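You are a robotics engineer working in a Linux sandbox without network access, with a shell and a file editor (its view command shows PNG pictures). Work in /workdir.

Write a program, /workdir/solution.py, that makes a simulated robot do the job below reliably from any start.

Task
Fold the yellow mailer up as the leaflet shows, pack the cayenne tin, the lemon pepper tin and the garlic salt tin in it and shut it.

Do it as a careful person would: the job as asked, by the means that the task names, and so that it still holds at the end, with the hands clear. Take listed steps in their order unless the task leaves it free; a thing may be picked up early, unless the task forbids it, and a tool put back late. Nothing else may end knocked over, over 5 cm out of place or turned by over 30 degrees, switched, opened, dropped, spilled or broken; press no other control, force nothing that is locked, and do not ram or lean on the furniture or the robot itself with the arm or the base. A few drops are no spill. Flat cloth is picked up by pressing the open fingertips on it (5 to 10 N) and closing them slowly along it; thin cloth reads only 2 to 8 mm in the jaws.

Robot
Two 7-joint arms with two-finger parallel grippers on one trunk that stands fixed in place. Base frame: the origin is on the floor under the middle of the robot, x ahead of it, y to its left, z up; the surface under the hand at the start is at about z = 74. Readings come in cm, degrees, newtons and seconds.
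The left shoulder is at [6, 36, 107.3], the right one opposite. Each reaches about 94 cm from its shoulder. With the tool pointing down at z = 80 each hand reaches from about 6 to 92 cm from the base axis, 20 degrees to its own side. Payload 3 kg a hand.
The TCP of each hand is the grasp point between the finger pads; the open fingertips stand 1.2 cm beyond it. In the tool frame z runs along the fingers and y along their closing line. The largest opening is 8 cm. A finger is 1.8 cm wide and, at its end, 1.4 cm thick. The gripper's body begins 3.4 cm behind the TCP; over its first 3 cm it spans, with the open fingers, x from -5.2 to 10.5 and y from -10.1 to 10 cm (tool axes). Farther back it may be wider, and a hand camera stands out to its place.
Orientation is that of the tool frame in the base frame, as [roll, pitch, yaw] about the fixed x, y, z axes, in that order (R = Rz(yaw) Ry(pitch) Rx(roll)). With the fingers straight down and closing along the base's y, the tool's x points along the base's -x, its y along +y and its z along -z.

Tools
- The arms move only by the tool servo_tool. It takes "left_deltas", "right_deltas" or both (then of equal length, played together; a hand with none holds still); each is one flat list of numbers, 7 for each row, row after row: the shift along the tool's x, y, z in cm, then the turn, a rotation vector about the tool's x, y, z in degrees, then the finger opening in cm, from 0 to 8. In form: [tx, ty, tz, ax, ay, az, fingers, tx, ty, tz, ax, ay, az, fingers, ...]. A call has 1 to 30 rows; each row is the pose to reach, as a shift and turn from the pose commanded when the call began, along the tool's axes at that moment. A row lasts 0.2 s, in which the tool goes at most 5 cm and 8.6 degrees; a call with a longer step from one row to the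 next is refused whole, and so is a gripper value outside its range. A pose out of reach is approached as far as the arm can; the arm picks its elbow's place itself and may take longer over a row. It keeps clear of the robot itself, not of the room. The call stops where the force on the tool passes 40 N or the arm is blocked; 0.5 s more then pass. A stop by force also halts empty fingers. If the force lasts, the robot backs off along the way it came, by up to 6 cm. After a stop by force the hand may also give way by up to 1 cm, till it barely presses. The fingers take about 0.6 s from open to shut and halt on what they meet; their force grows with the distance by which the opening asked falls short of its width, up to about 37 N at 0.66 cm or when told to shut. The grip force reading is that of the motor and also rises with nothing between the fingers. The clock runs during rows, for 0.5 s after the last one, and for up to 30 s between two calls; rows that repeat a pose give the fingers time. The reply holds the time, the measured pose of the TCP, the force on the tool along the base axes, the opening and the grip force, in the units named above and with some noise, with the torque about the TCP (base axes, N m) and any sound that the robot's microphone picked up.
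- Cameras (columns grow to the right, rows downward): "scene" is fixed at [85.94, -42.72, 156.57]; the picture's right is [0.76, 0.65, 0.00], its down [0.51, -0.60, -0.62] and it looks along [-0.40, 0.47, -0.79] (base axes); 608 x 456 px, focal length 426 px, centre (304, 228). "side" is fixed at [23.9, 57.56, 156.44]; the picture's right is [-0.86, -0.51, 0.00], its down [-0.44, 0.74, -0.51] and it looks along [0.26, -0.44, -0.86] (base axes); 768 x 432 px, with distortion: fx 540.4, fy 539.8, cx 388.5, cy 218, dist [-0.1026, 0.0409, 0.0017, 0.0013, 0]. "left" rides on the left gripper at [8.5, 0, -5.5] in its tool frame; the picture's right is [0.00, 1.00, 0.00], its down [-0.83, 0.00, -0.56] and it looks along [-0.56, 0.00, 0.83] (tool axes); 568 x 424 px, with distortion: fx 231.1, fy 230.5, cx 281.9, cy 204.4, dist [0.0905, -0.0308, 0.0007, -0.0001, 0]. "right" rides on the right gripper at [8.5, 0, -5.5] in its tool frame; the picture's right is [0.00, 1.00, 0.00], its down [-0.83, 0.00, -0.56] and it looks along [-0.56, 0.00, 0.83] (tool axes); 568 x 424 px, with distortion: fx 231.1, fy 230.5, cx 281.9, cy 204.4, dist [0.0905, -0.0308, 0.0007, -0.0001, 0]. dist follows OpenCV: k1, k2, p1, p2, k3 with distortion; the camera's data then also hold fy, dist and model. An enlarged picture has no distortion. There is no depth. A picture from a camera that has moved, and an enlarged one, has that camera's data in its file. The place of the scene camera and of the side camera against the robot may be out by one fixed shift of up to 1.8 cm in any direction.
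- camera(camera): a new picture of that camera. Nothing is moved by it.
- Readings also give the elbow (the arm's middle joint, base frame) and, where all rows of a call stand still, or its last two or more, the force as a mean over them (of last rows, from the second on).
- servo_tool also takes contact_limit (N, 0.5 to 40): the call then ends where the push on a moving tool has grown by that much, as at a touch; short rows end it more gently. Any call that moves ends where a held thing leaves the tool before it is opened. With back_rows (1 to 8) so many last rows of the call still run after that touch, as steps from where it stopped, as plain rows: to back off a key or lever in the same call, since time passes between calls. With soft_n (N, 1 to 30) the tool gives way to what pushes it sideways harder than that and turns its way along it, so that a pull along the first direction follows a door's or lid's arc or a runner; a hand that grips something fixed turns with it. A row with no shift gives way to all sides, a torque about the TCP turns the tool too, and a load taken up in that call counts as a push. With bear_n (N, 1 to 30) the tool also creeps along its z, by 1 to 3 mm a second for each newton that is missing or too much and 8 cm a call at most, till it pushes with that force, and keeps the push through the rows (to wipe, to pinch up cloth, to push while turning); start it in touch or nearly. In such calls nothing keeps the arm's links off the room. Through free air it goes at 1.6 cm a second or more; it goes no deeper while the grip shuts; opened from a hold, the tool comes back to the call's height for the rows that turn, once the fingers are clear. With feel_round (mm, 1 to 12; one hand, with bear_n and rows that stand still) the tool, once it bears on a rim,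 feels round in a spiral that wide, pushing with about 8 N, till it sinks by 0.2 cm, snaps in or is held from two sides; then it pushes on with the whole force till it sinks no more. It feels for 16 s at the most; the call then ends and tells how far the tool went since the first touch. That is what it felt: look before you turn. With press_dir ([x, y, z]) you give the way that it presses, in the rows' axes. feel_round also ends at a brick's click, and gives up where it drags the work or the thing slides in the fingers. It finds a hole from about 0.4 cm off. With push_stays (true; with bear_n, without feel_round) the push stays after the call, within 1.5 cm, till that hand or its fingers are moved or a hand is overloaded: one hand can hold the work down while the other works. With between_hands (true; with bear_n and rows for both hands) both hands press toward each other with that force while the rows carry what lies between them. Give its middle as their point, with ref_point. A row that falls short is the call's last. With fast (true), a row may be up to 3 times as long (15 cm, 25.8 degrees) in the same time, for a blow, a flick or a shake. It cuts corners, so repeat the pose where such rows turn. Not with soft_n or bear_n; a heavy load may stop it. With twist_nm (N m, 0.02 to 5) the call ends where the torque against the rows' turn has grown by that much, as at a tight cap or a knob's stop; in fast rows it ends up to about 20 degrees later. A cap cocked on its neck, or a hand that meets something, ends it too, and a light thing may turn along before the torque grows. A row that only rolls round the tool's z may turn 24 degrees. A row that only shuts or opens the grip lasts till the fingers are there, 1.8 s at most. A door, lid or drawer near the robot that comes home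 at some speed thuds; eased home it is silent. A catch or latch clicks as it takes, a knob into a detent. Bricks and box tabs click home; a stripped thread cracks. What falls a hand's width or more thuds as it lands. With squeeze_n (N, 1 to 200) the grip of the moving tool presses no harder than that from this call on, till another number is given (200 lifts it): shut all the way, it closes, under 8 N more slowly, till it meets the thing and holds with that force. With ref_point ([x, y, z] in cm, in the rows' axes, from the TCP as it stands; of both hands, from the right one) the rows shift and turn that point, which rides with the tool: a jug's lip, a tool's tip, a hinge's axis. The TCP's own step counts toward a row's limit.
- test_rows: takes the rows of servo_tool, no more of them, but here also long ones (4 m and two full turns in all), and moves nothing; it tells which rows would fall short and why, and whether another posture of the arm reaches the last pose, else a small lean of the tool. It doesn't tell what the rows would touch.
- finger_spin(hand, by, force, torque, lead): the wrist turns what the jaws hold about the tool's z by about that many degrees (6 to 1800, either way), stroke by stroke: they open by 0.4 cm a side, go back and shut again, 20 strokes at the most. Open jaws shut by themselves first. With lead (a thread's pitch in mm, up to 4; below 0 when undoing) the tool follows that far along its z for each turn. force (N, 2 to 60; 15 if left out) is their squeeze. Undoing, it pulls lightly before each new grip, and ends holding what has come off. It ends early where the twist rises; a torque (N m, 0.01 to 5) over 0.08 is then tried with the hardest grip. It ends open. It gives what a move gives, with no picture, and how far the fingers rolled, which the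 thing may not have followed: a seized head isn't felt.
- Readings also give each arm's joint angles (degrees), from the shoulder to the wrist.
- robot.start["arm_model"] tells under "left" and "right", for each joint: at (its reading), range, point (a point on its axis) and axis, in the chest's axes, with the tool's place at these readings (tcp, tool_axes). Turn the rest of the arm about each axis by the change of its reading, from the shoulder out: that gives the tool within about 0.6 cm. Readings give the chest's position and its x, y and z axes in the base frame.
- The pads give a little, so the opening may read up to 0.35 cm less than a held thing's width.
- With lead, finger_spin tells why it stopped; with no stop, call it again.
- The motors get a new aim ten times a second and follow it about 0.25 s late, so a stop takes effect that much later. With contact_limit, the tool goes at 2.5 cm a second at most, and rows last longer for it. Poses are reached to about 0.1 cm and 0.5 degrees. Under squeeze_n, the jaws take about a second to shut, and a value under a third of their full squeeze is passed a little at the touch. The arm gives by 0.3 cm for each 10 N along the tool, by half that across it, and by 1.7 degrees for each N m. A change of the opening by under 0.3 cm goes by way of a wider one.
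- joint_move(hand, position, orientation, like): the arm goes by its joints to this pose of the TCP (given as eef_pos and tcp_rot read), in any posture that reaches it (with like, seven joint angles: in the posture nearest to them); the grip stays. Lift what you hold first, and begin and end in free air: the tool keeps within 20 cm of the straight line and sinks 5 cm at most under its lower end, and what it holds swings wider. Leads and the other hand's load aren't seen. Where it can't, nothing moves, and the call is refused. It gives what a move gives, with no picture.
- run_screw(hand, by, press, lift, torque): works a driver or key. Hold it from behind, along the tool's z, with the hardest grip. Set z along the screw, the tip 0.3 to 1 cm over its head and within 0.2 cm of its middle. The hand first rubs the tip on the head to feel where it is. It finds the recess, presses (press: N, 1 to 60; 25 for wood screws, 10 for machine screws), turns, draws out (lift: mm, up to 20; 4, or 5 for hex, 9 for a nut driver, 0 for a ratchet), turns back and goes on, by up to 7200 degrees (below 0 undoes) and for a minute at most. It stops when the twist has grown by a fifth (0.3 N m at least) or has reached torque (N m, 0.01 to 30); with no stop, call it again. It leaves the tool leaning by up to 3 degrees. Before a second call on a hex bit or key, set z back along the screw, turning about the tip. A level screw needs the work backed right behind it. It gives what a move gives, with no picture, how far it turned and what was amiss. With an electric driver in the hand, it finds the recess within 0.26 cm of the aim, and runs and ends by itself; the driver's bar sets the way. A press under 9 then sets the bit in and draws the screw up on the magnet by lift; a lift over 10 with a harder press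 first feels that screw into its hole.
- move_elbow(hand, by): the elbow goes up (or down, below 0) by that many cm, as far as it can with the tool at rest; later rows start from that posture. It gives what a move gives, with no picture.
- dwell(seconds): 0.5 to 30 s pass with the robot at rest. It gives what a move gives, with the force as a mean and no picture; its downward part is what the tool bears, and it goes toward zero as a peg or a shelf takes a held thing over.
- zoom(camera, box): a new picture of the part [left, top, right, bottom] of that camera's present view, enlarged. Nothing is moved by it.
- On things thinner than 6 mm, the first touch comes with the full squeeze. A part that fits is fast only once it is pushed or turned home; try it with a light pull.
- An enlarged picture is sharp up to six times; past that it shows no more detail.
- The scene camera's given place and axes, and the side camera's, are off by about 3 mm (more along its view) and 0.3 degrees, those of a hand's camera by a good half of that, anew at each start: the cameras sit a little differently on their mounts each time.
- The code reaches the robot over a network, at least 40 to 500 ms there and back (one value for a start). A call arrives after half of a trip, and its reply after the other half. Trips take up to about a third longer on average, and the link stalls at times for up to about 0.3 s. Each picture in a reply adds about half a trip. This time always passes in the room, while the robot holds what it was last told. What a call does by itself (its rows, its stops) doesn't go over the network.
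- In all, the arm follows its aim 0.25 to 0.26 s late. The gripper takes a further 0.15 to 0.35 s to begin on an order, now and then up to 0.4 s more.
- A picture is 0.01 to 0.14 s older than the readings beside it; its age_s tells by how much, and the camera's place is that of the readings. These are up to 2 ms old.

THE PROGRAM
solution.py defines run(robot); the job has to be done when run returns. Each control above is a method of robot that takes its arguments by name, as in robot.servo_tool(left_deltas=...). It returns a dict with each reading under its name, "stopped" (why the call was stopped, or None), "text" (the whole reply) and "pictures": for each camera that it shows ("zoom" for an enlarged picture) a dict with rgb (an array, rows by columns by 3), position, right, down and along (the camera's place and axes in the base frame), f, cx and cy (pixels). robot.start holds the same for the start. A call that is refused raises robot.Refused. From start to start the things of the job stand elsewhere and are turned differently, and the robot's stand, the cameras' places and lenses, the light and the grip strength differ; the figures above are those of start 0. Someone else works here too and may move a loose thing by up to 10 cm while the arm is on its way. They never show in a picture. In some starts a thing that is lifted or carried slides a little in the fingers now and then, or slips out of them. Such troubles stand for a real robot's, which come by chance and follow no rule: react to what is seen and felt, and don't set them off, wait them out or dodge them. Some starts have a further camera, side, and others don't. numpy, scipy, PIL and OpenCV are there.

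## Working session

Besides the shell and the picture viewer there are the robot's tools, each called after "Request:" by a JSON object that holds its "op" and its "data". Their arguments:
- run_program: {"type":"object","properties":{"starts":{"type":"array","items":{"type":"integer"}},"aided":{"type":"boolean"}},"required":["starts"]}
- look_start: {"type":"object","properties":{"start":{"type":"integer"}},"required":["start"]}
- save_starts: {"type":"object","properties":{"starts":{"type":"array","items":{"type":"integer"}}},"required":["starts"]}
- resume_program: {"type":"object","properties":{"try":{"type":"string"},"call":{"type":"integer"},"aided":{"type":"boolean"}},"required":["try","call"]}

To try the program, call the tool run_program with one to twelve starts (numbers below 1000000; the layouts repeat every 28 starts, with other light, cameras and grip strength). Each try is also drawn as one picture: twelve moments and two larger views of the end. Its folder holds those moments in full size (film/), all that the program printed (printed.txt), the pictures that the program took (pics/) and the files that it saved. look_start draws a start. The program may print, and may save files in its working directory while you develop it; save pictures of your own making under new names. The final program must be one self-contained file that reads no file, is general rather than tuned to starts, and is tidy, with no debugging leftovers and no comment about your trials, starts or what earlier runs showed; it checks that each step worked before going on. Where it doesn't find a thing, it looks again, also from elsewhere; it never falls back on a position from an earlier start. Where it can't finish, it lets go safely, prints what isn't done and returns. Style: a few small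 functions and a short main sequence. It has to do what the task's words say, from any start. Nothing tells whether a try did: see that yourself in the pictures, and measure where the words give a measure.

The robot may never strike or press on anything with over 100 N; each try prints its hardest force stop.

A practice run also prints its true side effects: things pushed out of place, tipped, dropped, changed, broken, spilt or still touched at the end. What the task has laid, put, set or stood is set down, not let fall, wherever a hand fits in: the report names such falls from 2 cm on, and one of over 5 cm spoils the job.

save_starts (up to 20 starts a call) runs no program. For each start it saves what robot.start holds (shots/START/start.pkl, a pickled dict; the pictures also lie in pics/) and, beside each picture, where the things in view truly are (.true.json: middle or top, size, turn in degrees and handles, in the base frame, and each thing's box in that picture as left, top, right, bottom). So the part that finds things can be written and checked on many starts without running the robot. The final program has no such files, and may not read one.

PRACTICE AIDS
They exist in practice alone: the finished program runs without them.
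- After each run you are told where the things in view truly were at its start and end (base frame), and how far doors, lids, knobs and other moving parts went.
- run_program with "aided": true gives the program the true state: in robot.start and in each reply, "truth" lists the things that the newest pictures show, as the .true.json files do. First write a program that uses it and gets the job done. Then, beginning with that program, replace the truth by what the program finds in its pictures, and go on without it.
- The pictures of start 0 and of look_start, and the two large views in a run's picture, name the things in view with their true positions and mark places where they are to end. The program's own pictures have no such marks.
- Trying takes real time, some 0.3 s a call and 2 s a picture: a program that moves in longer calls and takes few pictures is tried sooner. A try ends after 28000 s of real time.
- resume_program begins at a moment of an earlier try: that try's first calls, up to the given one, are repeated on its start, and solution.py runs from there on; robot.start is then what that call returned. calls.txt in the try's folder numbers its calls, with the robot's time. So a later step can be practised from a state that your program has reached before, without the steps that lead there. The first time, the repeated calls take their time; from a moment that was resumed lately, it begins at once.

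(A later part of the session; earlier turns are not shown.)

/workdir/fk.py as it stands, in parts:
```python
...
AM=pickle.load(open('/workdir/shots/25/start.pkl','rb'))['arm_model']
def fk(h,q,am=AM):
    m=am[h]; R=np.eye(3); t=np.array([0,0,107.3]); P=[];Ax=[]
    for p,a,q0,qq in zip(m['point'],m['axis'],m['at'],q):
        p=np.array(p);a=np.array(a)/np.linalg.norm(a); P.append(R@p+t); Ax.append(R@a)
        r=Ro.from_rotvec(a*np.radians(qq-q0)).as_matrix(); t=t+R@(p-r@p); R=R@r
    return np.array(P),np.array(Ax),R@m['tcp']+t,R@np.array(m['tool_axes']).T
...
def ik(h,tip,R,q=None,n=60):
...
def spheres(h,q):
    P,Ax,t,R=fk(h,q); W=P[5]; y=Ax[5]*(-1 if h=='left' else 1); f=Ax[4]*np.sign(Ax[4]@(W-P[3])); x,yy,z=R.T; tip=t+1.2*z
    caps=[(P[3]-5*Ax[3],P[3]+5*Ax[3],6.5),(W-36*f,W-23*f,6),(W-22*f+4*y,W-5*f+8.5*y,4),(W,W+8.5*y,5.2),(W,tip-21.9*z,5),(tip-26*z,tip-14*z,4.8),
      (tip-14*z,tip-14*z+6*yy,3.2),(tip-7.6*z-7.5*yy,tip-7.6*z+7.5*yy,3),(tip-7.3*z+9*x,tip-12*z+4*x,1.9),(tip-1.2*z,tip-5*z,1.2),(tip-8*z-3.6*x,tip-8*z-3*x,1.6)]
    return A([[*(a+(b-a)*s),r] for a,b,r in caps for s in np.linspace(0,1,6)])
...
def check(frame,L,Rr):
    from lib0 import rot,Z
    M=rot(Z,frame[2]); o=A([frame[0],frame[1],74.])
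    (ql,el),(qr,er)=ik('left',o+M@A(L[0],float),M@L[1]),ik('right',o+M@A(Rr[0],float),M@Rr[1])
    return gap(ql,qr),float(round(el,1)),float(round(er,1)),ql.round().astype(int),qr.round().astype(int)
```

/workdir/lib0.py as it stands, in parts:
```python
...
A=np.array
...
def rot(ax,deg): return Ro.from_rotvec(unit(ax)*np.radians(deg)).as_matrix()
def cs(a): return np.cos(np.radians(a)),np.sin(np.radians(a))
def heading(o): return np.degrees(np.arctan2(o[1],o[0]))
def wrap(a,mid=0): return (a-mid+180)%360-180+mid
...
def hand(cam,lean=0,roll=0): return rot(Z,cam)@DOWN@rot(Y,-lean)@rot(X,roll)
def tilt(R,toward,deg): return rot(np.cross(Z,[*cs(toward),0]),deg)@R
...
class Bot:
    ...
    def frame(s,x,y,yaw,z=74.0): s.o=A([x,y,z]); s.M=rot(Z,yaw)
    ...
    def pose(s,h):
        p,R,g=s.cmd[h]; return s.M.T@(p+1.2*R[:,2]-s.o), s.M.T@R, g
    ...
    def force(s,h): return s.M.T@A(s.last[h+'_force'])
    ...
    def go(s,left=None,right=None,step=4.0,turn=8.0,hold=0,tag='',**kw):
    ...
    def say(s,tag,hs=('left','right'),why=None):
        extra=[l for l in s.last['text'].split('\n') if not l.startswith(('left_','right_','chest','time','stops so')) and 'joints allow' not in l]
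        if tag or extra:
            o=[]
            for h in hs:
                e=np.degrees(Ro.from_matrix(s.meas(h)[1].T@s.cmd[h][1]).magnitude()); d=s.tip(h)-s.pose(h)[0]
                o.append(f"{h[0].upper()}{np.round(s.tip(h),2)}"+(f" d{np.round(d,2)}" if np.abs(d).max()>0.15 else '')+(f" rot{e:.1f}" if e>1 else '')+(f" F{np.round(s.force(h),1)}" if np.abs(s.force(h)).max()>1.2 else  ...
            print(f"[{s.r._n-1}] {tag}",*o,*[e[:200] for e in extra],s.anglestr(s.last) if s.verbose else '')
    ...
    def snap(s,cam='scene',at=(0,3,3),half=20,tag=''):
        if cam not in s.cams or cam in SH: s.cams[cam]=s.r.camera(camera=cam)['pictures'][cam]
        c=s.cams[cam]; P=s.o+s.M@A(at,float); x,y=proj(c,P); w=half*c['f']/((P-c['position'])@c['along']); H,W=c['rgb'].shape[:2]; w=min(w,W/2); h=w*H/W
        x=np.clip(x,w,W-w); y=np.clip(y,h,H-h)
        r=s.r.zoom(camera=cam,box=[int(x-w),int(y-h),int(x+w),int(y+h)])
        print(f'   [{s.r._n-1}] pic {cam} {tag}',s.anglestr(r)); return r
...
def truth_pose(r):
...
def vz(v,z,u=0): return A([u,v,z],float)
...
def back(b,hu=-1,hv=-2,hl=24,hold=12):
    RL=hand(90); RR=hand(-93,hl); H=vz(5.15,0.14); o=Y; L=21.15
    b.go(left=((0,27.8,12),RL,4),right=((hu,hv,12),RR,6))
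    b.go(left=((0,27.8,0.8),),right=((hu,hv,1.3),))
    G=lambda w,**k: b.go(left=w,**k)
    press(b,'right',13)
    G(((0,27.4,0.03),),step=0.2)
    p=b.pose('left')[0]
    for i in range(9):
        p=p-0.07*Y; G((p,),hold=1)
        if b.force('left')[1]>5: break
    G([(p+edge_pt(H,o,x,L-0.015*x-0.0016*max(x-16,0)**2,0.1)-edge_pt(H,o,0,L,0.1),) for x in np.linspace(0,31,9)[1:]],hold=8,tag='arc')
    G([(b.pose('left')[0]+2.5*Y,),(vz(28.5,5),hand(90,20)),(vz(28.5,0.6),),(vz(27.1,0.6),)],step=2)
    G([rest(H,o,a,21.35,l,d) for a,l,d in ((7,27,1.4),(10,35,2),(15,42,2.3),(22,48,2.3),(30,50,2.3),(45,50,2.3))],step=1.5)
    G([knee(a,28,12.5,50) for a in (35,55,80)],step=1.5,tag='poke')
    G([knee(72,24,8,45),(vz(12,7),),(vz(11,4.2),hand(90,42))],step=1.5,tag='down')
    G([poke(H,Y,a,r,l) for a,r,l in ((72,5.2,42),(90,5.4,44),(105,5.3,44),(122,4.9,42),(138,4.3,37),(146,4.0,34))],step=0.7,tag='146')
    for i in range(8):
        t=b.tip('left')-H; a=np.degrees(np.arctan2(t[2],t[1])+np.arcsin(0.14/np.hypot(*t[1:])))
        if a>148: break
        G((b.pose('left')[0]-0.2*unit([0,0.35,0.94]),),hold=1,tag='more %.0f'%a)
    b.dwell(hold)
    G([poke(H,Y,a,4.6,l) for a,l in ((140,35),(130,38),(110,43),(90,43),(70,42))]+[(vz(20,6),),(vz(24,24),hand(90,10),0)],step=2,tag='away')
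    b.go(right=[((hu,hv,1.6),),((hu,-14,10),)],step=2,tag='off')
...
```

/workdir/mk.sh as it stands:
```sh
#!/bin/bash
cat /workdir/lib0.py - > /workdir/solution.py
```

Request:
{"op": "run_program", "data": {"starts": [14], "aided": true}}

```text
start 14: the program crashed; ended at 43 s after 24 calls; force stops 1, the hardest at 42 N; side effects: fry mailer is still touched; fry mailer back is still touched; fry mailer lid is still touched; picture: runs/053_start14/film.png
truly, at the start (base frame, cm): yellow mailer middle [52.2, 21.9, 74.1], turned -23.0 degrees; cayenne tin middle [47.2, -18.7, 75.6], turned -105.0 degrees; yellow mailer inside top [52.4, 22.3, 74.3], turned -23.0 degrees; lemon pepper tin middle [55.3, -21.3, 75.6], turned -110.0 degrees; garlic salt tin middle [63.4, -24.0, 75.6], turned -104.0 degrees; yellow mailer back wall middle [55.3, 29.4, 74.1], turned to -0.0 degrees (shut 90.0, open 0.0); yellow mailer right back ear middle [66.1, 24.7, 74.1], turned to 0.0 degrees (shut 90.0, open 0.0); yellow mailer right lid wing middle [68.4, 32.6, 74.1], turned to 0.0 degrees (shut 90.0, open 0.0); yellow mailer lid middle [58.4, 36.7, 74.1], turned to -0.0 degrees (shut 90.0, open 0.0); yellow mailer right outer wall middle [64.0, 17.0, 74.1], turned to -0.0 degrees (shut 90.0, open 0.0); yellow mailer right wall top middle [67.0, 15.7, 74.1], turned to -0.0 degrees (shut 90.0, open 0.0); yellow mailer tuck flap middle [61.3, 43.7, 74.1], turned to -0.0 degrees (shut 90.0, open 0.0); yellow mailer right inner wall middle [70.0, 14.5, 74.1], turned to -0.0 degrees (shut 90.0, open 0.0); yellow mailer left back ear middle [44.4, 33.8, 74.1], turned to 0.0 degrees (shut 90.0, open 0.0); yellow mailer left lid wing middle [48.4, 40.9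, 74.1], turned to 0.0 degrees (shut 90.0, open 0.0); yellow mailer front wall middle [49.1, 14.5, 74.1], turned to 0.0 degrees (shut 90.0, open 0.0)
truly, at the end (base frame, cm): yellow mailer middle [52.3, 21.9, 74.1], turned -23.0 degrees; cayenne tin middle [47.2, -18.7, 75.6], turned -105.0 degrees; yellow mailer inside top [52.5, 22.3, 74.3], turned -23.0 degrees; lemon pepper tin middle [55.3, -21.3, 75.6], turned -110.0 degrees; yellow mailer back wall middle [53.4, 24.5, 75.9], turned to 143.1 degrees (shut 90.0, open 0.0); yellow mailer lid middle [52.5, 22.4, 82.7], turned to -53.5 degrees (shut 90.0, open 0.0); yellow mailer front wall middle [49.2, 14.5, 74.2], turned to 0.8 degrees (shut 90.0, open 0.0); yellow mailer right back ear middle [64.3, 20.6, 76.5], turned to -20.2 degrees (shut 90.0, open 0.0); yellow mailer left back ear middle [42.9, 29.5, 76.5], turned to -20.2 degrees (shut 90.0, open 0.0); yellow mailer right lid wing middle [62.5, 18.2, 82.7], turned to -0.0 degrees (shut 90.0, open 0.0); yellow mailer left outer wall middle [40.5, 26.9, 74.2], turned to 0.1 degrees (shut 90.0, open 0.0); yellow mailer left front ear middle [38.4, 19.1, 74.2], turned to 0.0 degrees (shut 90.0, open 0.0); yellow mailer left lid wing middle [42.5, 26.6, 82.7], turned to 0.0 degrees (shut 90.0, open 0.0); yellow mailer tuck flap middle [52.5, 22.4, 90.3], turned to -0.3 degrees (shut 90.0, open 0.0); yellow mailer right outer wall middle [64.1, 17.0, 74.2], turned to 0.1 degrees (shut 90.0, open 0.0); yellow mailer right front ear middle [60.1, 10.1, 74.2], turned to 0.0 degrees (shut 90.0, open 0.0)
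truly, parts that move: yellow mailer back wall turns from 90 (shut) to 0 (open) degrees: -0 at the start, -0 to 146.7 on the way, 143.1 at the end; yellow mailer right back ear turns from 90 (shut) to 0 (open) degrees: 0 at the start, -27.9 to 0 on the way, -20.2 at the end; yellow mailer right lid wing turns from 90 (shut) to 0 (open) degrees: 0 at the start, 0 to 0 on the way, -0 at the end; yellow mailer lid turns from 90 (shut) to 0 (open) degrees: -0 at the start, -60.3 to 28.9 on the way, -53.5 at the end; yellow mailer right outer wall turns from 90 (shut) to 0 (open) degrees: -0 at the start, -0 to 0.1 on the way, 0.1 at the end; yellow mailer right wall top turns from 90 (shut) to 0 (open) degrees: -0 at the start, -0 to -0 on the way, -0 at the end; yellow mailer tuck flap turns from 90 (shut) to 0 (open) degrees: -0 at the start, -0.3 to 7.7 on the way, -0.3 at the end; yellow mailer right inner wall turns from 90 (shut) to 0 (open) degrees: -0 at the start, -0 to -0 on the way, -0 at the end
[3] bear R[-1.   -1.9   0.64] F[-0.2 -2.7 12.2] M=52.2,22.0,-22.7
[11] arc L[-0.09 23.64 10.64] d[-0.09  0.31  0.12] F[-0.2  5.8  2.4] M=52.2,21.9,-22.6 bw=8 l=29 tf=8
[14] poke L[-0.09  3.14 17.09] M=52.3,22.0,-22.7 bw=82 fw=1 l=24 tf=2
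[15] down L[-0.12 10.89  4.16] F[-0.3  1.5 -0.8] bw=56 l=17 tf=1
[16] 146 L[0.08 2.49 3.14] d[0.08 0.58 0.64] F[-4.  11.1 14. ] M=52.3,22.0,-22.5 bw=136 l=-42 lbe=-3 rbe=-3 tf=0
[17] more 134 L[0.08 2.33 2.97] d[0.08 0.48 0.66] F[-3.6  9.7 16.6] bw=139 l=-47 lbe=-8 rbe=-8
[18] more 137 L[0.08 2.2  2.83] d[0.08 0.43 0.71] F[-4.   8.4 18.9] bw=141 l=-51 lbe=-13 rbe=-13
[19] more 140 L[0.09 2.08 2.71] d[0.09 0.37 0.78] F[-3.2  6.6 21.2] bw=143 l=-55 lbe=-18 rbe=-18
[20] more 142 L[0.09 1.99 2.57] d[0.09 0.36 0.82] F[-4.5  5.7 23.5] bw=145 l=-58 lbe=-23 rbe=-23
[21] more 144 L[0.09 1.96 2.53] d[0.09 0.4  0.97] F[-3.8  5.1 27.3] bw=146 l=-59 lbe=-25 rbe=-25
[22] more 145 L[0.09 1.93 2.49] d[0.09 0.44 1.12] F[-9.6  6.3 33.3] M=52.3,21.9,-22.6 bw=147 l=-60 lbe=-28 rbe=-28
[23] SPIKE left L[0.15 2.11 2.72] F[-1.1  4.  10.6] R[-0.91 -1.92  0.71] F[-0.2 -4.7  3.5] stopped in row 2 (left hand): the force on the tool passed its limit at 42 N (the readings are from after the stop); the commanded pose is now the measured one M=52.3,21.9,-22.7 bw=143 l=-53 lbe=-20 rbe=-20
    stopped in row 2 (left hand): the force on the tool passed its limit at 42 N (the readings are from after the stop); the commanded pose is now the measured one
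[24] bear R[-0.91 -1.92  0.69] F[-0.3 -6.2 12.7] l=-54
Traceback (most recent call last):
  File "solution.py", line 145, in run
    try: job(b,robot)
         ~~~^^^^^^^^^
  File "solution.py", line 223, in job
    back(b)
    ~~~~^^^
  File "solution.py", line 213, in back
    G((b.pose('left')[0]-0.2*unit([0,0.35,0.94]),),hold=1,tag='more %.0f'%a)
    ~^^^^^^^^^^^^^^^^^^^^^^^^^^^^^^^^^^^^^^^^^^^^^^^^^^^^^^^^^^^^^^^^^^^^^^^
  File "solution.py", line 197, in <lambda>
    G=lambda w,**k: b.go(left=w,**k)
                    ~~~~^^^^^^^^^^^^
  File "solution.py", line 66, in go
    while a<len(rows[h]):
                ~~~~^^^
KeyError: 'right'
```

```bash
cd /workdir; python3 - <<'E'
s=open('lib0.py').read()
s=s.replace("        while a<len(rows[h]):","        N=len(rows[h])\n        while a<N:")
s=s.replace("(122,4.9,42),(138,4.3,37),(146,4.0,34))],step=0.7,tag='146')","(122,5.1,42),(138,4.7,38),(149,4.4,35))],step=0.7,tag='146')").replace("if a>148: break","if a>144 or np.linalg.norm(b.force('left'))>22: break")
open('lib0.py','w').write(s)
j=open('runs/052_start14/solution.py').read(); j=j[j.index('def job'):]
open('solution.py','w').write(s+j)
E
```

```text
(no output)
```

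Request:
{"op": "run_program", "data": {"starts": [14], "aided": true}}

```text
start 14: the program ran to its end; ended at 83 s after 33 calls; force stops 1, the hardest at 40 N; side effects: none; picture: runs/054_start14/film.png
truly, at the start (base frame, cm): yellow mailer middle [52.2, 21.9, 74.1], turned -23.0 degrees; cayenne tin middle [47.2, -18.7, 75.6], turned -105.0 degrees; yellow mailer inside top [52.4, 22.3, 74.3], turned -23.0 degrees; lemon pepper tin middle [55.3, -21.3, 75.6], turned -110.0 degrees; garlic salt tin middle [63.4, -24.0, 75.6], turned -104.0 degrees; yellow mailer back wall middle [55.3, 29.4, 74.1], turned to -0.0 degrees (shut 90.0, open 0.0); yellow mailer right back ear middle [66.1, 24.7, 74.1], turned to 0.0 degrees (shut 90.0, open 0.0); yellow mailer right lid wing middle [68.4, 32.6, 74.1], turned to 0.0 degrees (shut 90.0, open 0.0); yellow mailer lid middle [58.4, 36.7, 74.1], turned to -0.0 degrees (shut 90.0, open 0.0); yellow mailer right outer wall middle [64.0, 17.0, 74.1], turned to -0.0 degrees (shut 90.0, open 0.0); yellow mailer right wall top middle [67.0, 15.7, 74.1], turned to -0.0 degrees (shut 90.0, open 0.0); yellow mailer tuck flap middle [61.3, 43.7, 74.1], turned to -0.0 degrees (shut 90.0, open 0.0); yellow mailer right inner wall middle [70.0, 14.5, 74.1], turned to -0.0 degrees (shut 90.0, open 0.0); yellow mailer left back ear middle [44.4, 33.8, 74.1], turned to 0.0 degrees (shut 90.0, open 0.0); yellow mailer left lid wing middle [48.4, 40.9, 74.1], turned to 0.0 degrees (shut 90.0, open 0.0); yellow mailer front wall middle [49.1, 14.5, 74.1], turned to 0.0 degrees (shut 90.0, open 0.0)
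truly, at the end (base frame, cm): yellow mailer middle [52.2, 21.7, 74.1], turned -23.0 degrees; cayenne tin middle [47.2, -18.7, 75.6], turned -105.0 degrees; yellow mailer inside top [52.4, 22.1, 74.3], turned -23.0 degrees; lemon pepper tin middle [55.3, -21.3, 75.6], turned -110.0 degrees; garlic salt tin middle [63.4, -24.0, 75.6], turned -104.0 degrees; yellow mailer front wall middle [49.1, 14.3, 74.2], turned to 0.8 degrees (shut 90.0, open 0.0); yellow mailer right front ear middle [59.9, 9.8, 74.2], turned to 0.0 degrees (shut 90.0, open 0.0); yellow mailer right outer wall middle [64.0, 16.7, 74.2], turned to 0.0 degrees (shut 90.0, open 0.0); yellow mailer back wall middle [54.6, 27.3, 77.0], turned to 72.3 degrees (shut 90.0, open 0.0); yellow mailer right back ear middle [65.5, 22.8, 76.7], turned to -6.6 degrees (shut 90.0, open 0.0); yellow mailer right wall top middle [67.0, 15.4, 74.2], turned to -0.0 degrees (shut 90.0, open 0.0); yellow mailer tuck flap middle [58.5, 36.5, 88.4], turned to -0.2 degrees (shut 90.0, open 0.0); yellow mailer lid middle [56.4, 31.4, 83.2], turned to -28.6 degrees (shut 90.0, open 0.0); yellow mailer left front ear middle [38.3, 19.0, 74.2], turned to 0.0 degrees (shut 90.0, open 0.0); yellow mailer right inner wall middle [70.0, 14.1, 74.2], turned to -0.0 degrees (shut 90.0, open 0.0); yellow mailer right lid wing middle [66.4, 27.2, 83.2], turned to -0.0 degrees (shut 90.0, open 0.0)
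truly, parts that move: yellow mailer back wall turns from 90 (shut) to 0 (open) degrees: -0 at the start, -0 to 143 on the way, 72.3 at the end; yellow mailer right back ear turns from 90 (shut) to 0 (open) degrees: 0 at the start, -18.5 to 0 on the way, -6.6 at the end; yellow mailer right lid wing turns from 90 (shut) to 0 (open) degrees: 0 at the start, 0 to 0 on the way, -0 at the end; yellow mailer lid turns from 90 (shut) to 0 (open) degrees: -0 at the start, -56.4 to 27.9 on the way, -28.6 at the end; yellow mailer right outer wall turns from 90 (shut) to 0 (open) degrees: -0 at the start, -0 to 0.1 on the way, 0 at the end; yellow mailer right wall top turns from 90 (shut) to 0 (open) degrees: -0 at the start, -0 to -0 on the way, -0 at the end; yellow mailer tuck flap turns from 90 (shut) to 0 (open) degrees: -0 at the start, -0.2 to 7.7 on the way, -0.2 at the end; yellow mailer right inner wall turns from 90 (shut) to 0 (open) degrees: -0 at the start, -0 to -0 on the way, -0 at the end
[3] bear R[-1.   -1.9   0.64] F[-0.2 -2.7 12.2] M=52.2,22.0,-22.7
[11] arc L[-0.09 23.65 10.67] d[-0.09  0.33  0.15] F[0.1 6.1 2.5] M=52.2,21.9,-22.6 bw=8 l=28 tf=8
[14] poke L[-0.08  3.11 17.06] M=52.2,21.9,-22.7 bw=83 l=24 tf=3
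[15] down L[-0.09 10.94  4.16] F[-1.4  0.8  0. ] M=52.3,21.9,-22.5 bw=56 l=16 tf=1
[16] SPIKE right L[0.13 2.37 3.6 ] F[-0.5  3.1  5.7] R[-0.92 -2.13  0.69] F[ 0.3 -3.3 -0.7] stopped in row 18 (right hand): the force on the tool passed its limit at 40 N (the readings are from after the stop); the commanded pose is now the measured one M=52.2,21.6,-23.1 bw=130 fw=1 l=-30 lbe=-1 rbe=-1 tf=0
    stopped in row 18 (right hand): the force on the tool passed its limit at 40 N (the readings are from after the stop); the commanded pose is now the measured one
[17] bear R[-0.92 -2.02  0.69] F[-2.  -6.8 12.4] 
[18] 146 L[0.12 1.79 3.04] d[0.12 0.6  0.33] F[ 0.9 12.8 13.9] bw=139 l=-50 lbe=-8 rbe=-8
[19] more 141 L[0.13 1.63 2.87] d[0.13 0.5  0.35] F[-0.  12.  14.9] bw=142 l=-55 lbe=-14 rbe=-14
[20] dwell L[0.13 1.55 2.78] d[0.13 0.42 0.26] F[ 1.6 10.3 12.3] R[-0.92 -2.04  0.69] F[-2.7 -7.4 12.6] M=52.1,21.5,-23.1 bw=143 l=-56 lbe=-18 rbe=-18
[21] away L[-0.15 23.74 23.74] M=52.3,21.7,-23.3 bw=80 l=-28 lbe=-7 rbe=-7
[22] off R[ -0.98 -13.96   9.3 ] d[ 0.    0.01 -0.18] M=52.2,21.7,-23.2
[23] front L[-0.17  6.85 18.51] M=52.2,21.7,-23.1
[24] tip L[ 0.07 17.1  13.27] M=52.3,21.8,-23.0 tilt8 bw=73
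[25] in R[ 3.88 -7.48  6.22] M=52.3,21.7,-23.0 tilt7 bw=72
   [26] pic scene  M=52.3,21.7,-23.0 tilt8
[27] shut R[ 3.87 -7.49  6.2 ] 
[29] 90 R[ 4.06 -5.1   3.71] M=52.2,21.7,-23.3 l=-29
[30] 97 R[ 4.11 -4.61  3.71] 
[31] dwell L[-0.2  22.15 26.22] d[-0.17  0.1   0.17] R[ 4.11 -4.6   3.71] 
[32] 90 R[ 4.01 -5.04  3.83] 
   [33] pic scene
```

```bash
cd /workdir; cat > c.py <<'E'
from lib0 import *
from fk import check
for fr in ((50,24,-90),(45,24,-90),(48,24,-75),(48,24,-105)):
  for hu,hl in ((4,0),(4,20),(6,25),(4,35)):
    Rr=((hu,-5.15,3.8),hand(0,hl)); Lh=((-hu,-5.15,3.8),hand(180,hl))
    print(fr,hu,hl,'Lwork',[check(fr,(p,R),Rr)[0][0] for p,R in (((-11.5,-2,4),hand(-90)),((-11.5,2,4),hand(-90)),((-8.5,0,4),hand(-90)),((-8.5,0,4),tilt(hand(-90),180,20)),((-5,0,7),hand(180,30)))],
      'Rwork',[check(fr,Lh,(p,R))[0][0] for p,R in (((11.5,-2,4),hand(-90)),((11.5,2,4),hand(-90)),((8.5,0,4),hand(-90)),((8.5,0,4),tilt(hand(-90),0,20)),((5,0,7),hand(0,30)))])
E
python3 c.py
```

```text
(50, 24, -90) 4 0 Lwork [-1.1, -2.9, -3.7, -0.5, 1.0] Rwork [2.0, 3.2, 0.1, 2.8, 3.4]
(50, 24, -90) 4 20 Lwork [5.3, 4.3, 2.8, 6.9, 9.1] Rwork [2.1, 3.9, 0.3, 5.0, 5.5]
(50, 24, -90) 6 25 Lwork [8.4, 7.6, 6.1, 10.5, 12.7] Rwork [5.9, 6.8, 3.3, 7.3, 9.3]
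(50, 24, -90) 4 35 Lwork [8.8, 8.5, 7.2, 11.7, 14.5] Rwork [7.9, 8.3, 5.6, 9.0, 11.2]
(45, 24, -90) 4 0 Lwork [-1.1, -2.9, -3.6, 0.3, 1.7] Rwork [2.0, 3.2, 0.1, 3.4, 3.8]
(45, 24, -90) 4 20 Lwork [5.3, 4.3, 3.0, 7.3, 9.5] Rwork [1.7, 2.9, -0.7, 4.2, 5.6]
(45, 24, -90) 6 25 Lwork [8.5, 7.6, 6.3, 10.9, 13.1] Rwork [6.1, 6.6, 3.2, 7.1, 9.2]
(45, 24, -90) 4 35 Lwork [9.1, 8.5, 7.3, 12.0, 14.9] Rwork [8.1, 8.2, 5.8, 9.1, 11.4]
(48, 24, -75) 4 0 Lwork [2.3, -0.1, -0.5, -0.3, 1.3] Rwork [2.0, 3.2, 0.1, 4.2, 4.8]
(48, 24, -75) 4 20 Lwork [5.6, 6.9, 4.1, 7.0, 9.3] Rwork [1.9, 1.6, -0.2, 2.3, 2.4]
(48, 24, -75) 6 25 Lwork [7.3, 8.3, 5.6, 10.6, 12.9] Rwork [6.0, 6.5, 3.2, 7.2, 7.4]
(48, 24, -75) 4 35 Lwork [6.5, 7.2, 4.7, 11.1, 12.7] Rwork [8.0, 8.2, 5.8, 9.1, 10.5]
(48, 24, -105) 4 0 Lwork [-4.1, -4.9, -6.6, 0.1, 1.5] Rwork [2.0, 3.2, 0.1, 4.0, 4.7]
(48, 24, -105) 4 20 Lwork [2.8, 2.5, 0.4, 7.2, 9.4] Rwork [1.8, 3.2, -0.4, 4.4, 5.7]
(48, 24, -105) 6 25 Lwork [6.1, 6.0, 3.9, 10.8, 13.0] Rwork [5.9, 6.6, 3.2, 7.2, 9.2]
(48, 24, -105) 4 35 Lwork [7.2, 7.0, 5.1, 12.0, 14.7] Rwork [7.9, 8.2, 5.6, 9.0, 11.2]
```

```bash
cd /workdir; cat >> lib0.py <<'E'
HU,HL=6.5,22
def wallgrip(tilt_,ha,u=HU,r=3.7,wa=None,sg=1):
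    c,s=cs(tilt_); wa=ha if wa is None else wa
    return vz(5.15-10.3*c,0.14+10.3*s,u*sg)+r*vz(-cs(wa)[0],cs(wa)[1]), tilt(hand(90-90*sg,HL),-90,90-ha)
def front(b):
    b.frame(*truth_pose(b.last)); G=lambda w,**k: b.go(left=w,**k)
    P=lambda e,r=18.6: vz(5.15,0.14)+r*vz(*cs(e))
    R=tilt(hand(180),90,40)
    G([(P(62)-7*R[:,2],R,8),(P(62),)],tag='over'); G((None,None,2),hold=2)
    G([(P(e),tilt(hand(180),90,l)) for e,l in ((52,43),(40,48),(26,50))],step=1,tag='tip')
    p,R=wallgrip(26,38,wa=26)
    b.go(right=[(p-8*R[:,2],R,8),(p,)],step=2,tag='in')
    b.go(right=(None,None,0),left=(None,None,8),hold=4,tag='shut')
    G([(P(26,27),),(vz(30,22),hand(180))])
    b.go(right=[wallgrip(t,a) for t,a in ((22,45),(12,58),(4,70),(0,80),(0,90),(0,98))],step=0.7,turn=3,hold=8,tag='98')
    b.go(right=wallgrip(0,90),turn=2,tag='90')
def carry(b,h,x,y,yaw):
    p,R,g=b.pose(h); o0=b.o.copy(); y0=heading(b.M[:,0]); n=int(abs(wrap(yaw-y0))/6)+2; w=[]
    for f in np.arange(1,n+1)/n:
        M=rot(Z,y0+wrap(yaw-y0)*f); o=o0+(A([x,y,74])-o0)*f
        w.append((b.M.T@(o+M@p-b.o),b.M.T@M@R))
    b.go(**{h:w},step=2); b.frame(x,y,yaw); b.say('carried',[h])
def tipoff(R,n): return sum(np.clip((R[:,i]@n)*4,-1,1)*k*R[:,i] for i,k in ((0,0.9),(1,1.4)))
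def earpt(sg,fb,e,R,beta=90,r=3.3,z=3.2):
    up=A([0,fb*cs(beta)[0],cs(beta)[1]]); inn=A([0,-fb*cs(beta)[1],cs(beta)[0]]); c,s=cs(e)
    d=sg*c*X+s*inn; n=sg*s*X-c*inn; p=A([9.5*sg,5.15*fb,0.14])+r*d+0.14*n+tipoff(R,n)
    return p+up*(z-p[2])/up[2]
def ears(b,sg,emax=140,hold=8):
    h='left' if sg<0 else 'right'; G=lambda w,**k: b.go(**{h:w},**k); R=hand(-90+45*sg,20)
    for fb,beta in ((-1,90),(1,80)):
        E=lambda e: earpt(sg,fb,e,R,beta)
        s0=E(0)+fb*(1.8 if fb>0 else 0.8)*Y
        G([(s0+sg*4*X+(8*Z if fb<0 else 0),R,0),(s0+sg*4*X,),(s0,)],tag='at')
        G([(E(e),) for e in range(0,emax+1,10)],step=1,hold=hold,tag='ear')
        G([(E(e),) for e in range(emax,60,-20)]+[(A([17*sg,0,3.2]),)],step=1,tag='off')
E
./mk.sh <<'E'
def job(b,robot):
    b.frame(*truth_pose(robot.start))
    back(b,hold=6); front(b)
    b.frame(*truth_pose(b.last)); carry(b,'right',50,24,-90); b.frame(*truth_pose(b.last))
    b.snap('scene',(0,0,6),25)
    ears(b,-1)
    b.go(left=((-25,0,12),)); b.snap('scene',(0,0,6),25)
E
```

```text
(no output)
```

Request:
{"op": "run_program", "data": {"starts": [14], "aided": true}}

```text
start 14: the program ran to its end; ended at 65 s after 28 calls; force stops 0; side effects: fry mailer flap is still touched; picture: runs/055_start14/film.png
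truly, at the start (base frame, cm): yellow mailer middle [52.2, 21.9, 74.1], turned -23.0 degrees; cayenne tin middle [47.2, -18.7, 75.6], turned -105.0 degrees; yellow mailer inside top [52.4, 22.3, 74.3], turned -23.0 degrees; lemon pepper tin middle [55.3, -21.3, 75.6], turned -110.0 degrees; garlic salt tin middle [63.4, -24.0, 75.6], turned -104.0 degrees; yellow mailer back wall middle [55.3, 29.4, 74.1], turned to -0.0 degrees (shut 90.0, open 0.0); yellow mailer right back ear middle [66.1, 24.7, 74.1], turned to 0.0 degrees (shut 90.0, open 0.0); yellow mailer right lid wing middle [68.4, 32.6, 74.1], turned to 0.0 degrees (shut 90.0, open 0.0); yellow mailer lid middle [58.4, 36.7, 74.1], turned to -0.0 degrees (shut 90.0, open 0.0); yellow mailer right outer wall middle [64.0, 17.0, 74.1], turned to -0.0 degrees (shut 90.0, open 0.0); yellow mailer right wall top middle [67.0, 15.7, 74.1], turned to -0.0 degrees (shut 90.0, open 0.0); yellow mailer tuck flap middle [61.3, 43.7, 74.1], turned to -0.0 degrees (shut 90.0, open 0.0); yellow mailer right inner wall middle [70.0, 14.5, 74.1], turned to -0.0 degrees (shut 90.0, open 0.0); yellow mailer left back ear middle [44.4, 33.8, 74.1], turned to 0.0 degrees (shut 90.0, open 0.0); yellow mailer left lid wing middle [48.4, 40.9, 74.1], turned to 0.0 degrees (shut 90.0, open 0.0); yellow mailer front wall middle [49.1, 14.5, 74.1], turned to 0.0 degrees (shut 90.0, open 0.0)
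truly, at the end (base frame, cm): yellow mailer middle [52.5, 22.5, 76.3], turned -23.0 degrees; cayenne tin middle [47.2, -18.7, 75.6], turned -105.0 degrees; yellow mailer inside top [52.6, 22.9, 76.3], turned -23.0 degrees; lemon pepper tin middle [55.3, -21.3, 75.6], turned -110.0 degrees; yellow mailer tuck flap middle [60.4, 41.3, 82.8], turned to -0.5 degrees (shut 90.0, open 0.0); yellow mailer lid middle [57.6, 34.7, 80.3], turned to -28.8 degrees (shut 90.0, open 0.0); yellow mailer right front ear middle [60.5, 11.3, 79.7], turned to 0.1 degrees (shut 90.0, open 0.0); yellow mailer front wall middle [49.6, 15.7, 79.7], turned to 1.2 degrees (shut 90.0, open 0.0); yellow mailer right lid wing middle [67.6, 30.5, 80.3], turned to -0.0 degrees (shut 90.0, open 0.0); yellow mailer left lid wing middle [47.7, 39.0, 80.3], turned to 0.0 degrees (shut 90.0, open 0.0); yellow mailer back wall middle [55.1, 28.6, 76.4], turned to 72.9 degrees (shut 90.0, open 0.0); yellow mailer right outer wall middle [64.3, 17.5, 76.3], turned to 0.1 degrees (shut 90.0, open 0.0); yellow mailer right wall top middle [67.3, 16.2, 76.4], turned to -0.0 degrees (shut 90.0, open 0.0); yellow mailer right back ear middle [65.9, 24.2, 76.1], turned to -7.5 degrees (shut 90.0, open 0.0); yellow mailer left back ear middle [44.3, 33.3, 76.1], turned to -7.6 degrees (shut 90.0, open 0.0); yellow mailer right inner wall middle [70.2, 15.0, 76.4], turned to -0.0 degrees (shut 90.0, open 0.0)
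truly, parts that move: yellow mailer back wall turns from 90 (shut) to 0 (open) degrees: -0 at the start, -0 to 144.8 on the way, 72.9 at the end; yellow mailer right back ear turns from 90 (shut) to 0 (open) degrees: 0 at the start, -23.3 to 0 on the way, -7.5 at the end; yellow mailer right lid wing turns from 90 (shut) to 0 (open) degrees: 0 at the start, 0 to 0 on the way, -0 at the end; yellow mailer lid turns from 90 (shut) to 0 (open) degrees: -0 at the start, -57.5 to 29.1 on the way, -28.8 at the end; yellow mailer right outer wall turns from 90 (shut) to 0 (open) degrees: -0 at the start, -0 to 0.1 on the way, 0.1 at the end; yellow mailer right wall top turns from 90 (shut) to 0 (open) degrees: -0 at the start, -0 to -0 on the way, -0 at the end; yellow mailer tuck flap turns from 90 (shut) to 0 (open) degrees: -0 at the start, -0.6 to 7.8 on the way, -0.5 at the end; yellow mailer right inner wall turns from 90 (shut) to 0 (open) degrees: -0 at the start, -0 to -0 on the way, -0 at the end
[3] bear R[-0.97 -1.92  0.67] F[-0.7 -4.2 14.5] M=52.2,22.0,-22.7
[11] arc L[-0.06 23.64 10.69] d[-0.06  0.31  0.17] F[0.7 5.3 3.1] M=52.2,22.0,-22.6 bw=8 l=29 tf=8
[14] poke L[-0.07  3.15 17.1 ] bw=82 fw=1 l=25 tf=3
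[15] down L[-0.13 10.95  4.12] M=52.2,22.0,-22.5 bw=55 l=18 tf=1
[16] 146 L[0.15 2.12 3.17] d[0.15 0.93 0.47] F[-1.  17.7 10.2] M=52.2,21.8,-22.8 bw=138 l=-44 lbe=-5 rbe=-5 tf=-1
[17] more 137 L[0.13 1.93 2.98] d[0.13 0.8  0.46] F[-2.1 15.6 10.6] bw=140 l=-50 lbe=-11 rbe=-11
[18] more 140 L[0.13 1.81 2.85] d[0.13 0.76 0.52] F[-1.7 14.2 13.2] bw=142 l=-54 lbe=-16 rbe=-16
[19] more 143 L[0.13 1.73 2.72] d[0.13 0.74 0.58] F[-1.5 14.2 15. ] bw=144 l=-57 lbe=-20 rbe=-20
[20] dwell L[0.13 1.69 2.69] d[0.13 0.7  0.55] F[-1.7 13.3 15.1] R[-0.9  -2.08  0.65] d[ 0.07 -0.16 -0.03] F[-0.2 -9.8 13.3] bw=145 l=-58 lbe=-23 rbe=-23
[21] away L[-0.05 23.95 24.06] F[-0.3  0.3 -1.5] M=52.2,21.9,-22.9 bw=81 l=-28 lbe=-10 rbe=-10 tf=0
[22] off R[ -1.07 -14.1    9.23] d[-0.02 -0.02 -0.19] M=52.2,21.9,-23.0
[23] over L[-0.   13.78 16.49] F[0.6 0.3 1.4] 
[25] tip L[ 0.1  21.74  8.27] M=52.5,22.5,-23.0 tilt24 bw=73 l=-29 lbe=-8 rbe=-8
[26] in R[  7.54 -13.22  10.46] q[-32  72  63 119 -51  12 -99] the right forearm leant on something, up to 34 N stopped in row 17 (right hand): the arm was blocked; the commanded pose is now the measured one M=52.5,22.5,-22.8 tilt24
HALT
   [27] pic side  
   [28] pic scene
```

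```bash
cd /workdir; python3 - <<'E'
from PIL import Image
import glob
d=sorted(glob.glob('runs/*'))[-1]
f=sorted(glob.glob(d+'/film/*.png'))[-1]; im=Image.open(f); print(im.size); im.convert('RGB').save('pics/b.jpg')
E
cat > c.py <<'E'
from lib0 import *
from fk import *
import lib0
for fr in ((52.5,22.5,-23),(50,22,0),(50,25,0),(45,25,0),(50,25,15),(50,25,-23)):
  for hl in (0,22):
   for ha in (38,50):
    lib0.HL=hl; p,R=wallgrip(26,ha,wa=26); M=rot(Z,fr[2]); o=A([fr[0],fr[1],74])
    q,e=ik('right',o+M@p,M@R); P=fk('right',q)[0]; S=spheres('right',q)
    print(fr,hl,ha,q.round(),round(e,1),'elbow',P[3].round(),'wrist',P[5].round(),'low %.1f'%(S[:30,2]-S[:30,3]-74).min(),'ymin %.0f'%(S[:,1]-S[:,3]).min())
print(fk('right',A([-32,72,63,119,-51,12,-99]))[0].round())
E
python3 c.py
```

```text
(640, 400)
(52.5, 22.5, -23) 0 38 [ 27.  52.   6. 108. -48. -33. -76.] 0.3 elbow [ 32. -22. 120.] wrist [49. -8. 87.] low 6.2 ymin -32
(52.5, 22.5, -23) 0 50 [ 13.  51.  22. 104. -70. -10. -62.] 0.0 elbow [ 34. -26. 121.] wrist [52. -7. 92.] low 10.3 ymin -37
(52.5, 22.5, -23) 22 38 [ -26.   94.   68.  104.  -64.   19. -116.] 0.0 elbow [ 37. -43. 102.] wrist [51. -9. 87.] low 8.2 ymin -51
(52.5, 22.5, -23) 22 50 [ -14.   70.   57.  106.  -27.   16. -128.] 0.0 elbow [ 38. -37. 114.] wrist [51. -6. 93.] low 13.7 ymin -46
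(50, 22, 0) 0 38 [  14.   73.   27.   60. -140.  -33.  -13.] 1.3 elbow [ 37. -25. 110.] wrist [65. -4. 92.] low 6.5 ymin -35
(50, 22, 0) 0 50 [ -12.   72.   57.  102.  -52.   17. -121.] 0.0 elbow [ 38. -36. 113.] wrist [52. -5. 92.] low 13.0 ymin -45
(50, 22, 0) 22 38 [  28.   52.    7.   87.   64.   57. -203.] 0.0 elbow [ 32. -21. 120.] wrist [57. -2. 97.] low 13.8 ymin -32
(50, 22, 0) 22 50 [  33.   51.    4.   85.   53.   56. -189.] 0.0 elbow [ 31. -19. 121.] wrist [57.  0. 99.] low 16.8 ymin -30
(50, 25, 0) 0 38 [  20.   77.   25.   49. -142.  -33.   -6.] 2.4 elbow [ 35. -22. 107.] wrist [65. -0. 93.] low 7.3 ymin -32
(50, 25, 0) 0 50 [  -8.   74.   56.   97.  -52.   18. -120.] 0.0 elbow [ 38. -33. 112.] wrist [52. -2. 92.] low 12.9 ymin -43
(50, 25, 0) 22 38 [  30.   55.    8.   82.   63.   56. -200.] 0.0 elbow [ 32. -20. 119.] wrist [57.  1. 97.] low 13.8 ymin -30
(50, 25, 0) 22 50 [  35.   54.    4.   80.   52.   56. -186.] 0.0 elbow [ 31. -18. 119.] wrist [57.  3. 99.] low 16.8 ymin -29
(45, 25, 0) 0 38 [  20.   64.   17.   78. -111.  -33.  -34.] 0.0 elbow [ 35. -23. 114.] wrist [59. -3. 90.] low 5.1 ymin -33
(45, 25, 0) 0 50 [  -7.   69.   54.  105.  -59.   12. -110.] 0.0 elbow [ 38. -33. 114.] wrist [49. -3. 92.] low 12.5 ymin -43
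(45, 25, 0) 22 38 [  31.   49.   10.   93.   67.   52. -204.] 0.0 elbow [ 30. -20. 122.] wrist [52.  1. 97.] low 13.8 ymin -30
(45, 25, 0) 22 50 [  36.   48.    6.   91.   56.   50. -189.] 0.0 elbow [ 29. -18. 123.] wrist [52.  3. 99.] low 16.8 ymin -29
(50, 25, 15) 0 38 [  31.   54.   11.   83.   66.   43. -210.] 0.0 elbow [ 31. -19. 119.] wrist [55.  3. 97.] low 14.8 ymin -29
(50, 25, 15) 0 50 [  37.   52.    6.   83.   54.   39. -196.] 0.0 elbow [ 30. -17. 120.] wrist [53.  6. 99.] low 18.1 ymin -28
(50, 25, 15) 22 38 [  30.   69.    8.   55.   49.   74. -194.] 0.0 elbow [ 33. -19. 111.] wrist [63.  3. 96.] low 13.8 ymin -29
(50, 25, 15) 22 50 [  34.   68.    5.   52.   41.   74. -184.] 0.0 elbow [ 32. -17. 111.] wrist [62.  5. 99.] low 16.8 ymin -28
(50, 25, -23) 0 38 [ 33.  51.   4. 110. -41. -33. -78.] 0.6 elbow [ 31. -19. 121.] wrist [46. -6. 87.] low 6.4 ymin -30
(50, 25, -23) 0 50 [ 26.  49.  11. 104. -71. -15. -52.] 0.0 elbow [ 31. -22. 122.] wrist [50. -4. 93.] low 10.0 ymin -33
(50, 25, -23) 22 38 [ -22.   93.   67.  104.  -68.   16. -110.] 0.0 elbow [ 38. -41. 102.] wrist [50. -7. 87.] low 7.7 ymin -49
(50, 25, -23) 22 50 [ -11.   70.   56.  106.  -30.   14. -122.] 0.0 elbow [ 38. -35. 114.] wrist [49. -4. 92.] low 13.2 ymin -45
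[[  6. -36. 107.]
 [  6. -36. 107.]
 [ 31. -52. 117.]
 [ 36. -46. 113.]
 [ 49. -15.  94.]
 [ 49. -15.  94.]
 [ 55.  -2.  92.]]
```

View /workdir/pics/b.jpg

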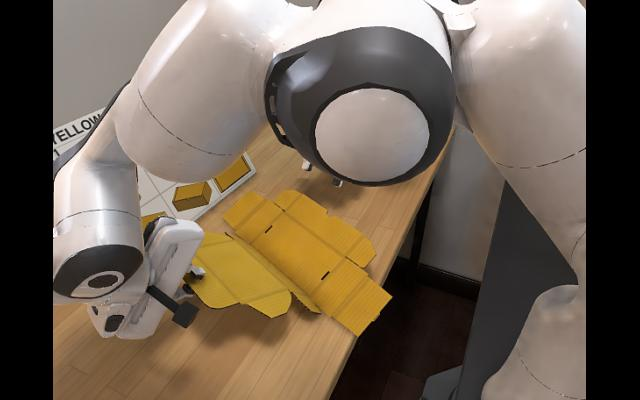

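```bash
cd /workdir; cat > c.py <<'E'
from lib0 import *
from fk import *
import lib0
def path(h,fr,ws,q=None):
    M=rot(Z,fr[2]); o=A([fr[0],fr[1],74]); out=[]; p0,R0=ws[0]; q,e=ik(h,o+M@A(p0,float),M@R0,q); ym=0; em=0; q6=99
    for p,R in ws[1:]:
        dv=Ro.from_matrix(R@R0.T).as_rotvec()
        for f in np.linspace(0,1,12)[1:]:
            q,e=ik(h,o+M@(A(p0,float)*(1-f)+A(p,float)*f),M@Ro.from_rotvec(dv*f).as_matrix()@R0,q,n=20); S=spheres(h,q); ym=min(ym,(S[:,1]-S[:,3]).min()); em=max(em,e); q6=min(q6,q[5])
        out.append(q.round().astype(int)); p0,R0=p,R
    return out[-2],'ymin %.0f err %.1f q6min %.0f'%(ym,em,q6)
for fr in ((52.5,22.5,-23),(50,22,0),(45,22,0),(42,25,0),(50,25,15)):
  for hl in (0,22):
   for ha in (55,65):
    lib0.HL=hl
    print(fr,hl,ha,*path('right',fr,[((-1,-14,10),hand(-93,24)),((6,-10,20),hand(0,hl)),wallgrip(40,ha,wa=40),wallgrip(0,90)]))
print(AM['right']['range'])
E
python3 c.py
```

```text
(52.5, 22.5, -23) 0 55 [ 11  47  30 108 -37   1 -93] ymin -38 err 0.0 q6min 1
(52.5, 22.5, -23) 0 65 [ 11  46  33 104 -36  16 -93] ymin -37 err 0.0 q6min 7
(52.5, 22.5, -23) 22 55 [ -10   66   57  101  -25   24 -122] ymin -44 err 0.0 q6min 6
(52.5, 22.5, -23) 22 65 [  -6   63   55   96  -25   35 -116] ymin -42 err 0.0 q6min 6
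(50, 22, 0) 0 55 [   3   55   44  102  -15   15 -140] ymin -39 err 0.0 q6min 15
(50, 22, 0) 0 65 [  10   51   38   98  -18   25 -132] ymin -37 err 0.0 q6min 18
(50, 22, 0) 22 55 [   0   65   51   84   -6   47 -153] ymin -39 err 0.0 q6min 18
(50, 22, 0) 22 65 [   6   63   46   79   -9   55 -145] ymin -39 err 0.0 q6min 18
(45, 22, 0) 0 55 [   4   49   44  112  -12    9 -138] ymin -38 err 0.0 q6min 9
(45, 22, 0) 0 65 [  12   45   37  108  -16   19 -130] ymin -37 err 0.0 q6min 13
(45, 22, 0) 22 55 [  -2   59   51   97   -3   40 -153] ymin -40 err 0.0 q6min 14
(45, 22, 0) 22 65 [   5   57   47   92   -7   47 -144] ymin -39 err 0.0 q6min 14
(42, 25, 0) 0 55 [   9   49   42  111  -16    7 -131] ymin -36 err 0.0 q6min 7
(42, 25, 0) 0 65 [  16   45   36  107  -19   18 -124] ymin -35 err 0.0 q6min 12
(42, 25, 0) 22 55 [   1   61   53   98   -6   36 -148] ymin -39 err 0.0 q6min 12
(42, 25, 0) 22 65 [   7   58   48   93   -9   45 -139] ymin -37 err 0.0 q6min 12
(50, 25, 15) 0 55 [   8   63   47   84  -13   32 -155] ymin -36 err 0.0 q6min 30
(50, 25, 15) 0 65 [  14   60   41   80  -18   39 -147] ymin -36 err 0.0 q6min 30
(50, 25, 15) 22 55 [  36   93   30    6    9   92 -165] ymin -36 err 2.0 q6min 32
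(50, 25, 15) 22 65 [  35   84   25   19    6   89 -160] ymin -36 err 2.0 q6min 32
[[-164.0, 164.0], [-99.0, 99.0], [-164.0, 164.0], [6.0, 174.0], [-164.0, 164.0], [-33.0, 179.0], [-209.0, 119.0]]
```

```bash
cd /workdir; python3 - <<'E'
s=open('lib0.py').read()
a=s.index("    G([(P(62)-7*R[:,2],R,8)"); e=s.index("    b.go(right=wallgrip(0,90),turn=2,tag='90')\ndef carry")
s=s[:a]+'''    G([(P(62)-7*R[:,2],R,8),(P(62),)],tag='over'); G((None,None,3.5),hold=2)
    G([(P(e,r),tilt(hand(180),90,l)) for e,l,r in ((52,42,18.6),(40,44,18.6),(26,44,18.8),(12,42,19.3))],step=1,tag='tip')
    p,R=wallgrip(38,58,wa=38)
    b.go(right=[(p-8*R[:,2],R,8),(p,)],step=2,tag='in')
    b.go(right=(None,None,0),hold=4,tag='shut')
    G([(None,None,8),(P(12,19.3)+[0,4,4],),(vz(30,22),hand(180))],tag='let go')
    b.go(right=[wallgrip(t,a) for t,a in ((32,58),(22,62),(12,68),(4,75),(0,82),(0,90),(0,98))],step=0.7,turn=3,hold=8,tag='98')
'''+s[e:]
open('lib0.py','w').write(s)
j=open('runs/055_start14/solution.py').read(); j=j[j.index('def job'):]
open('solution.py','w').write(s+j)
E
```

```text
(no output)
```

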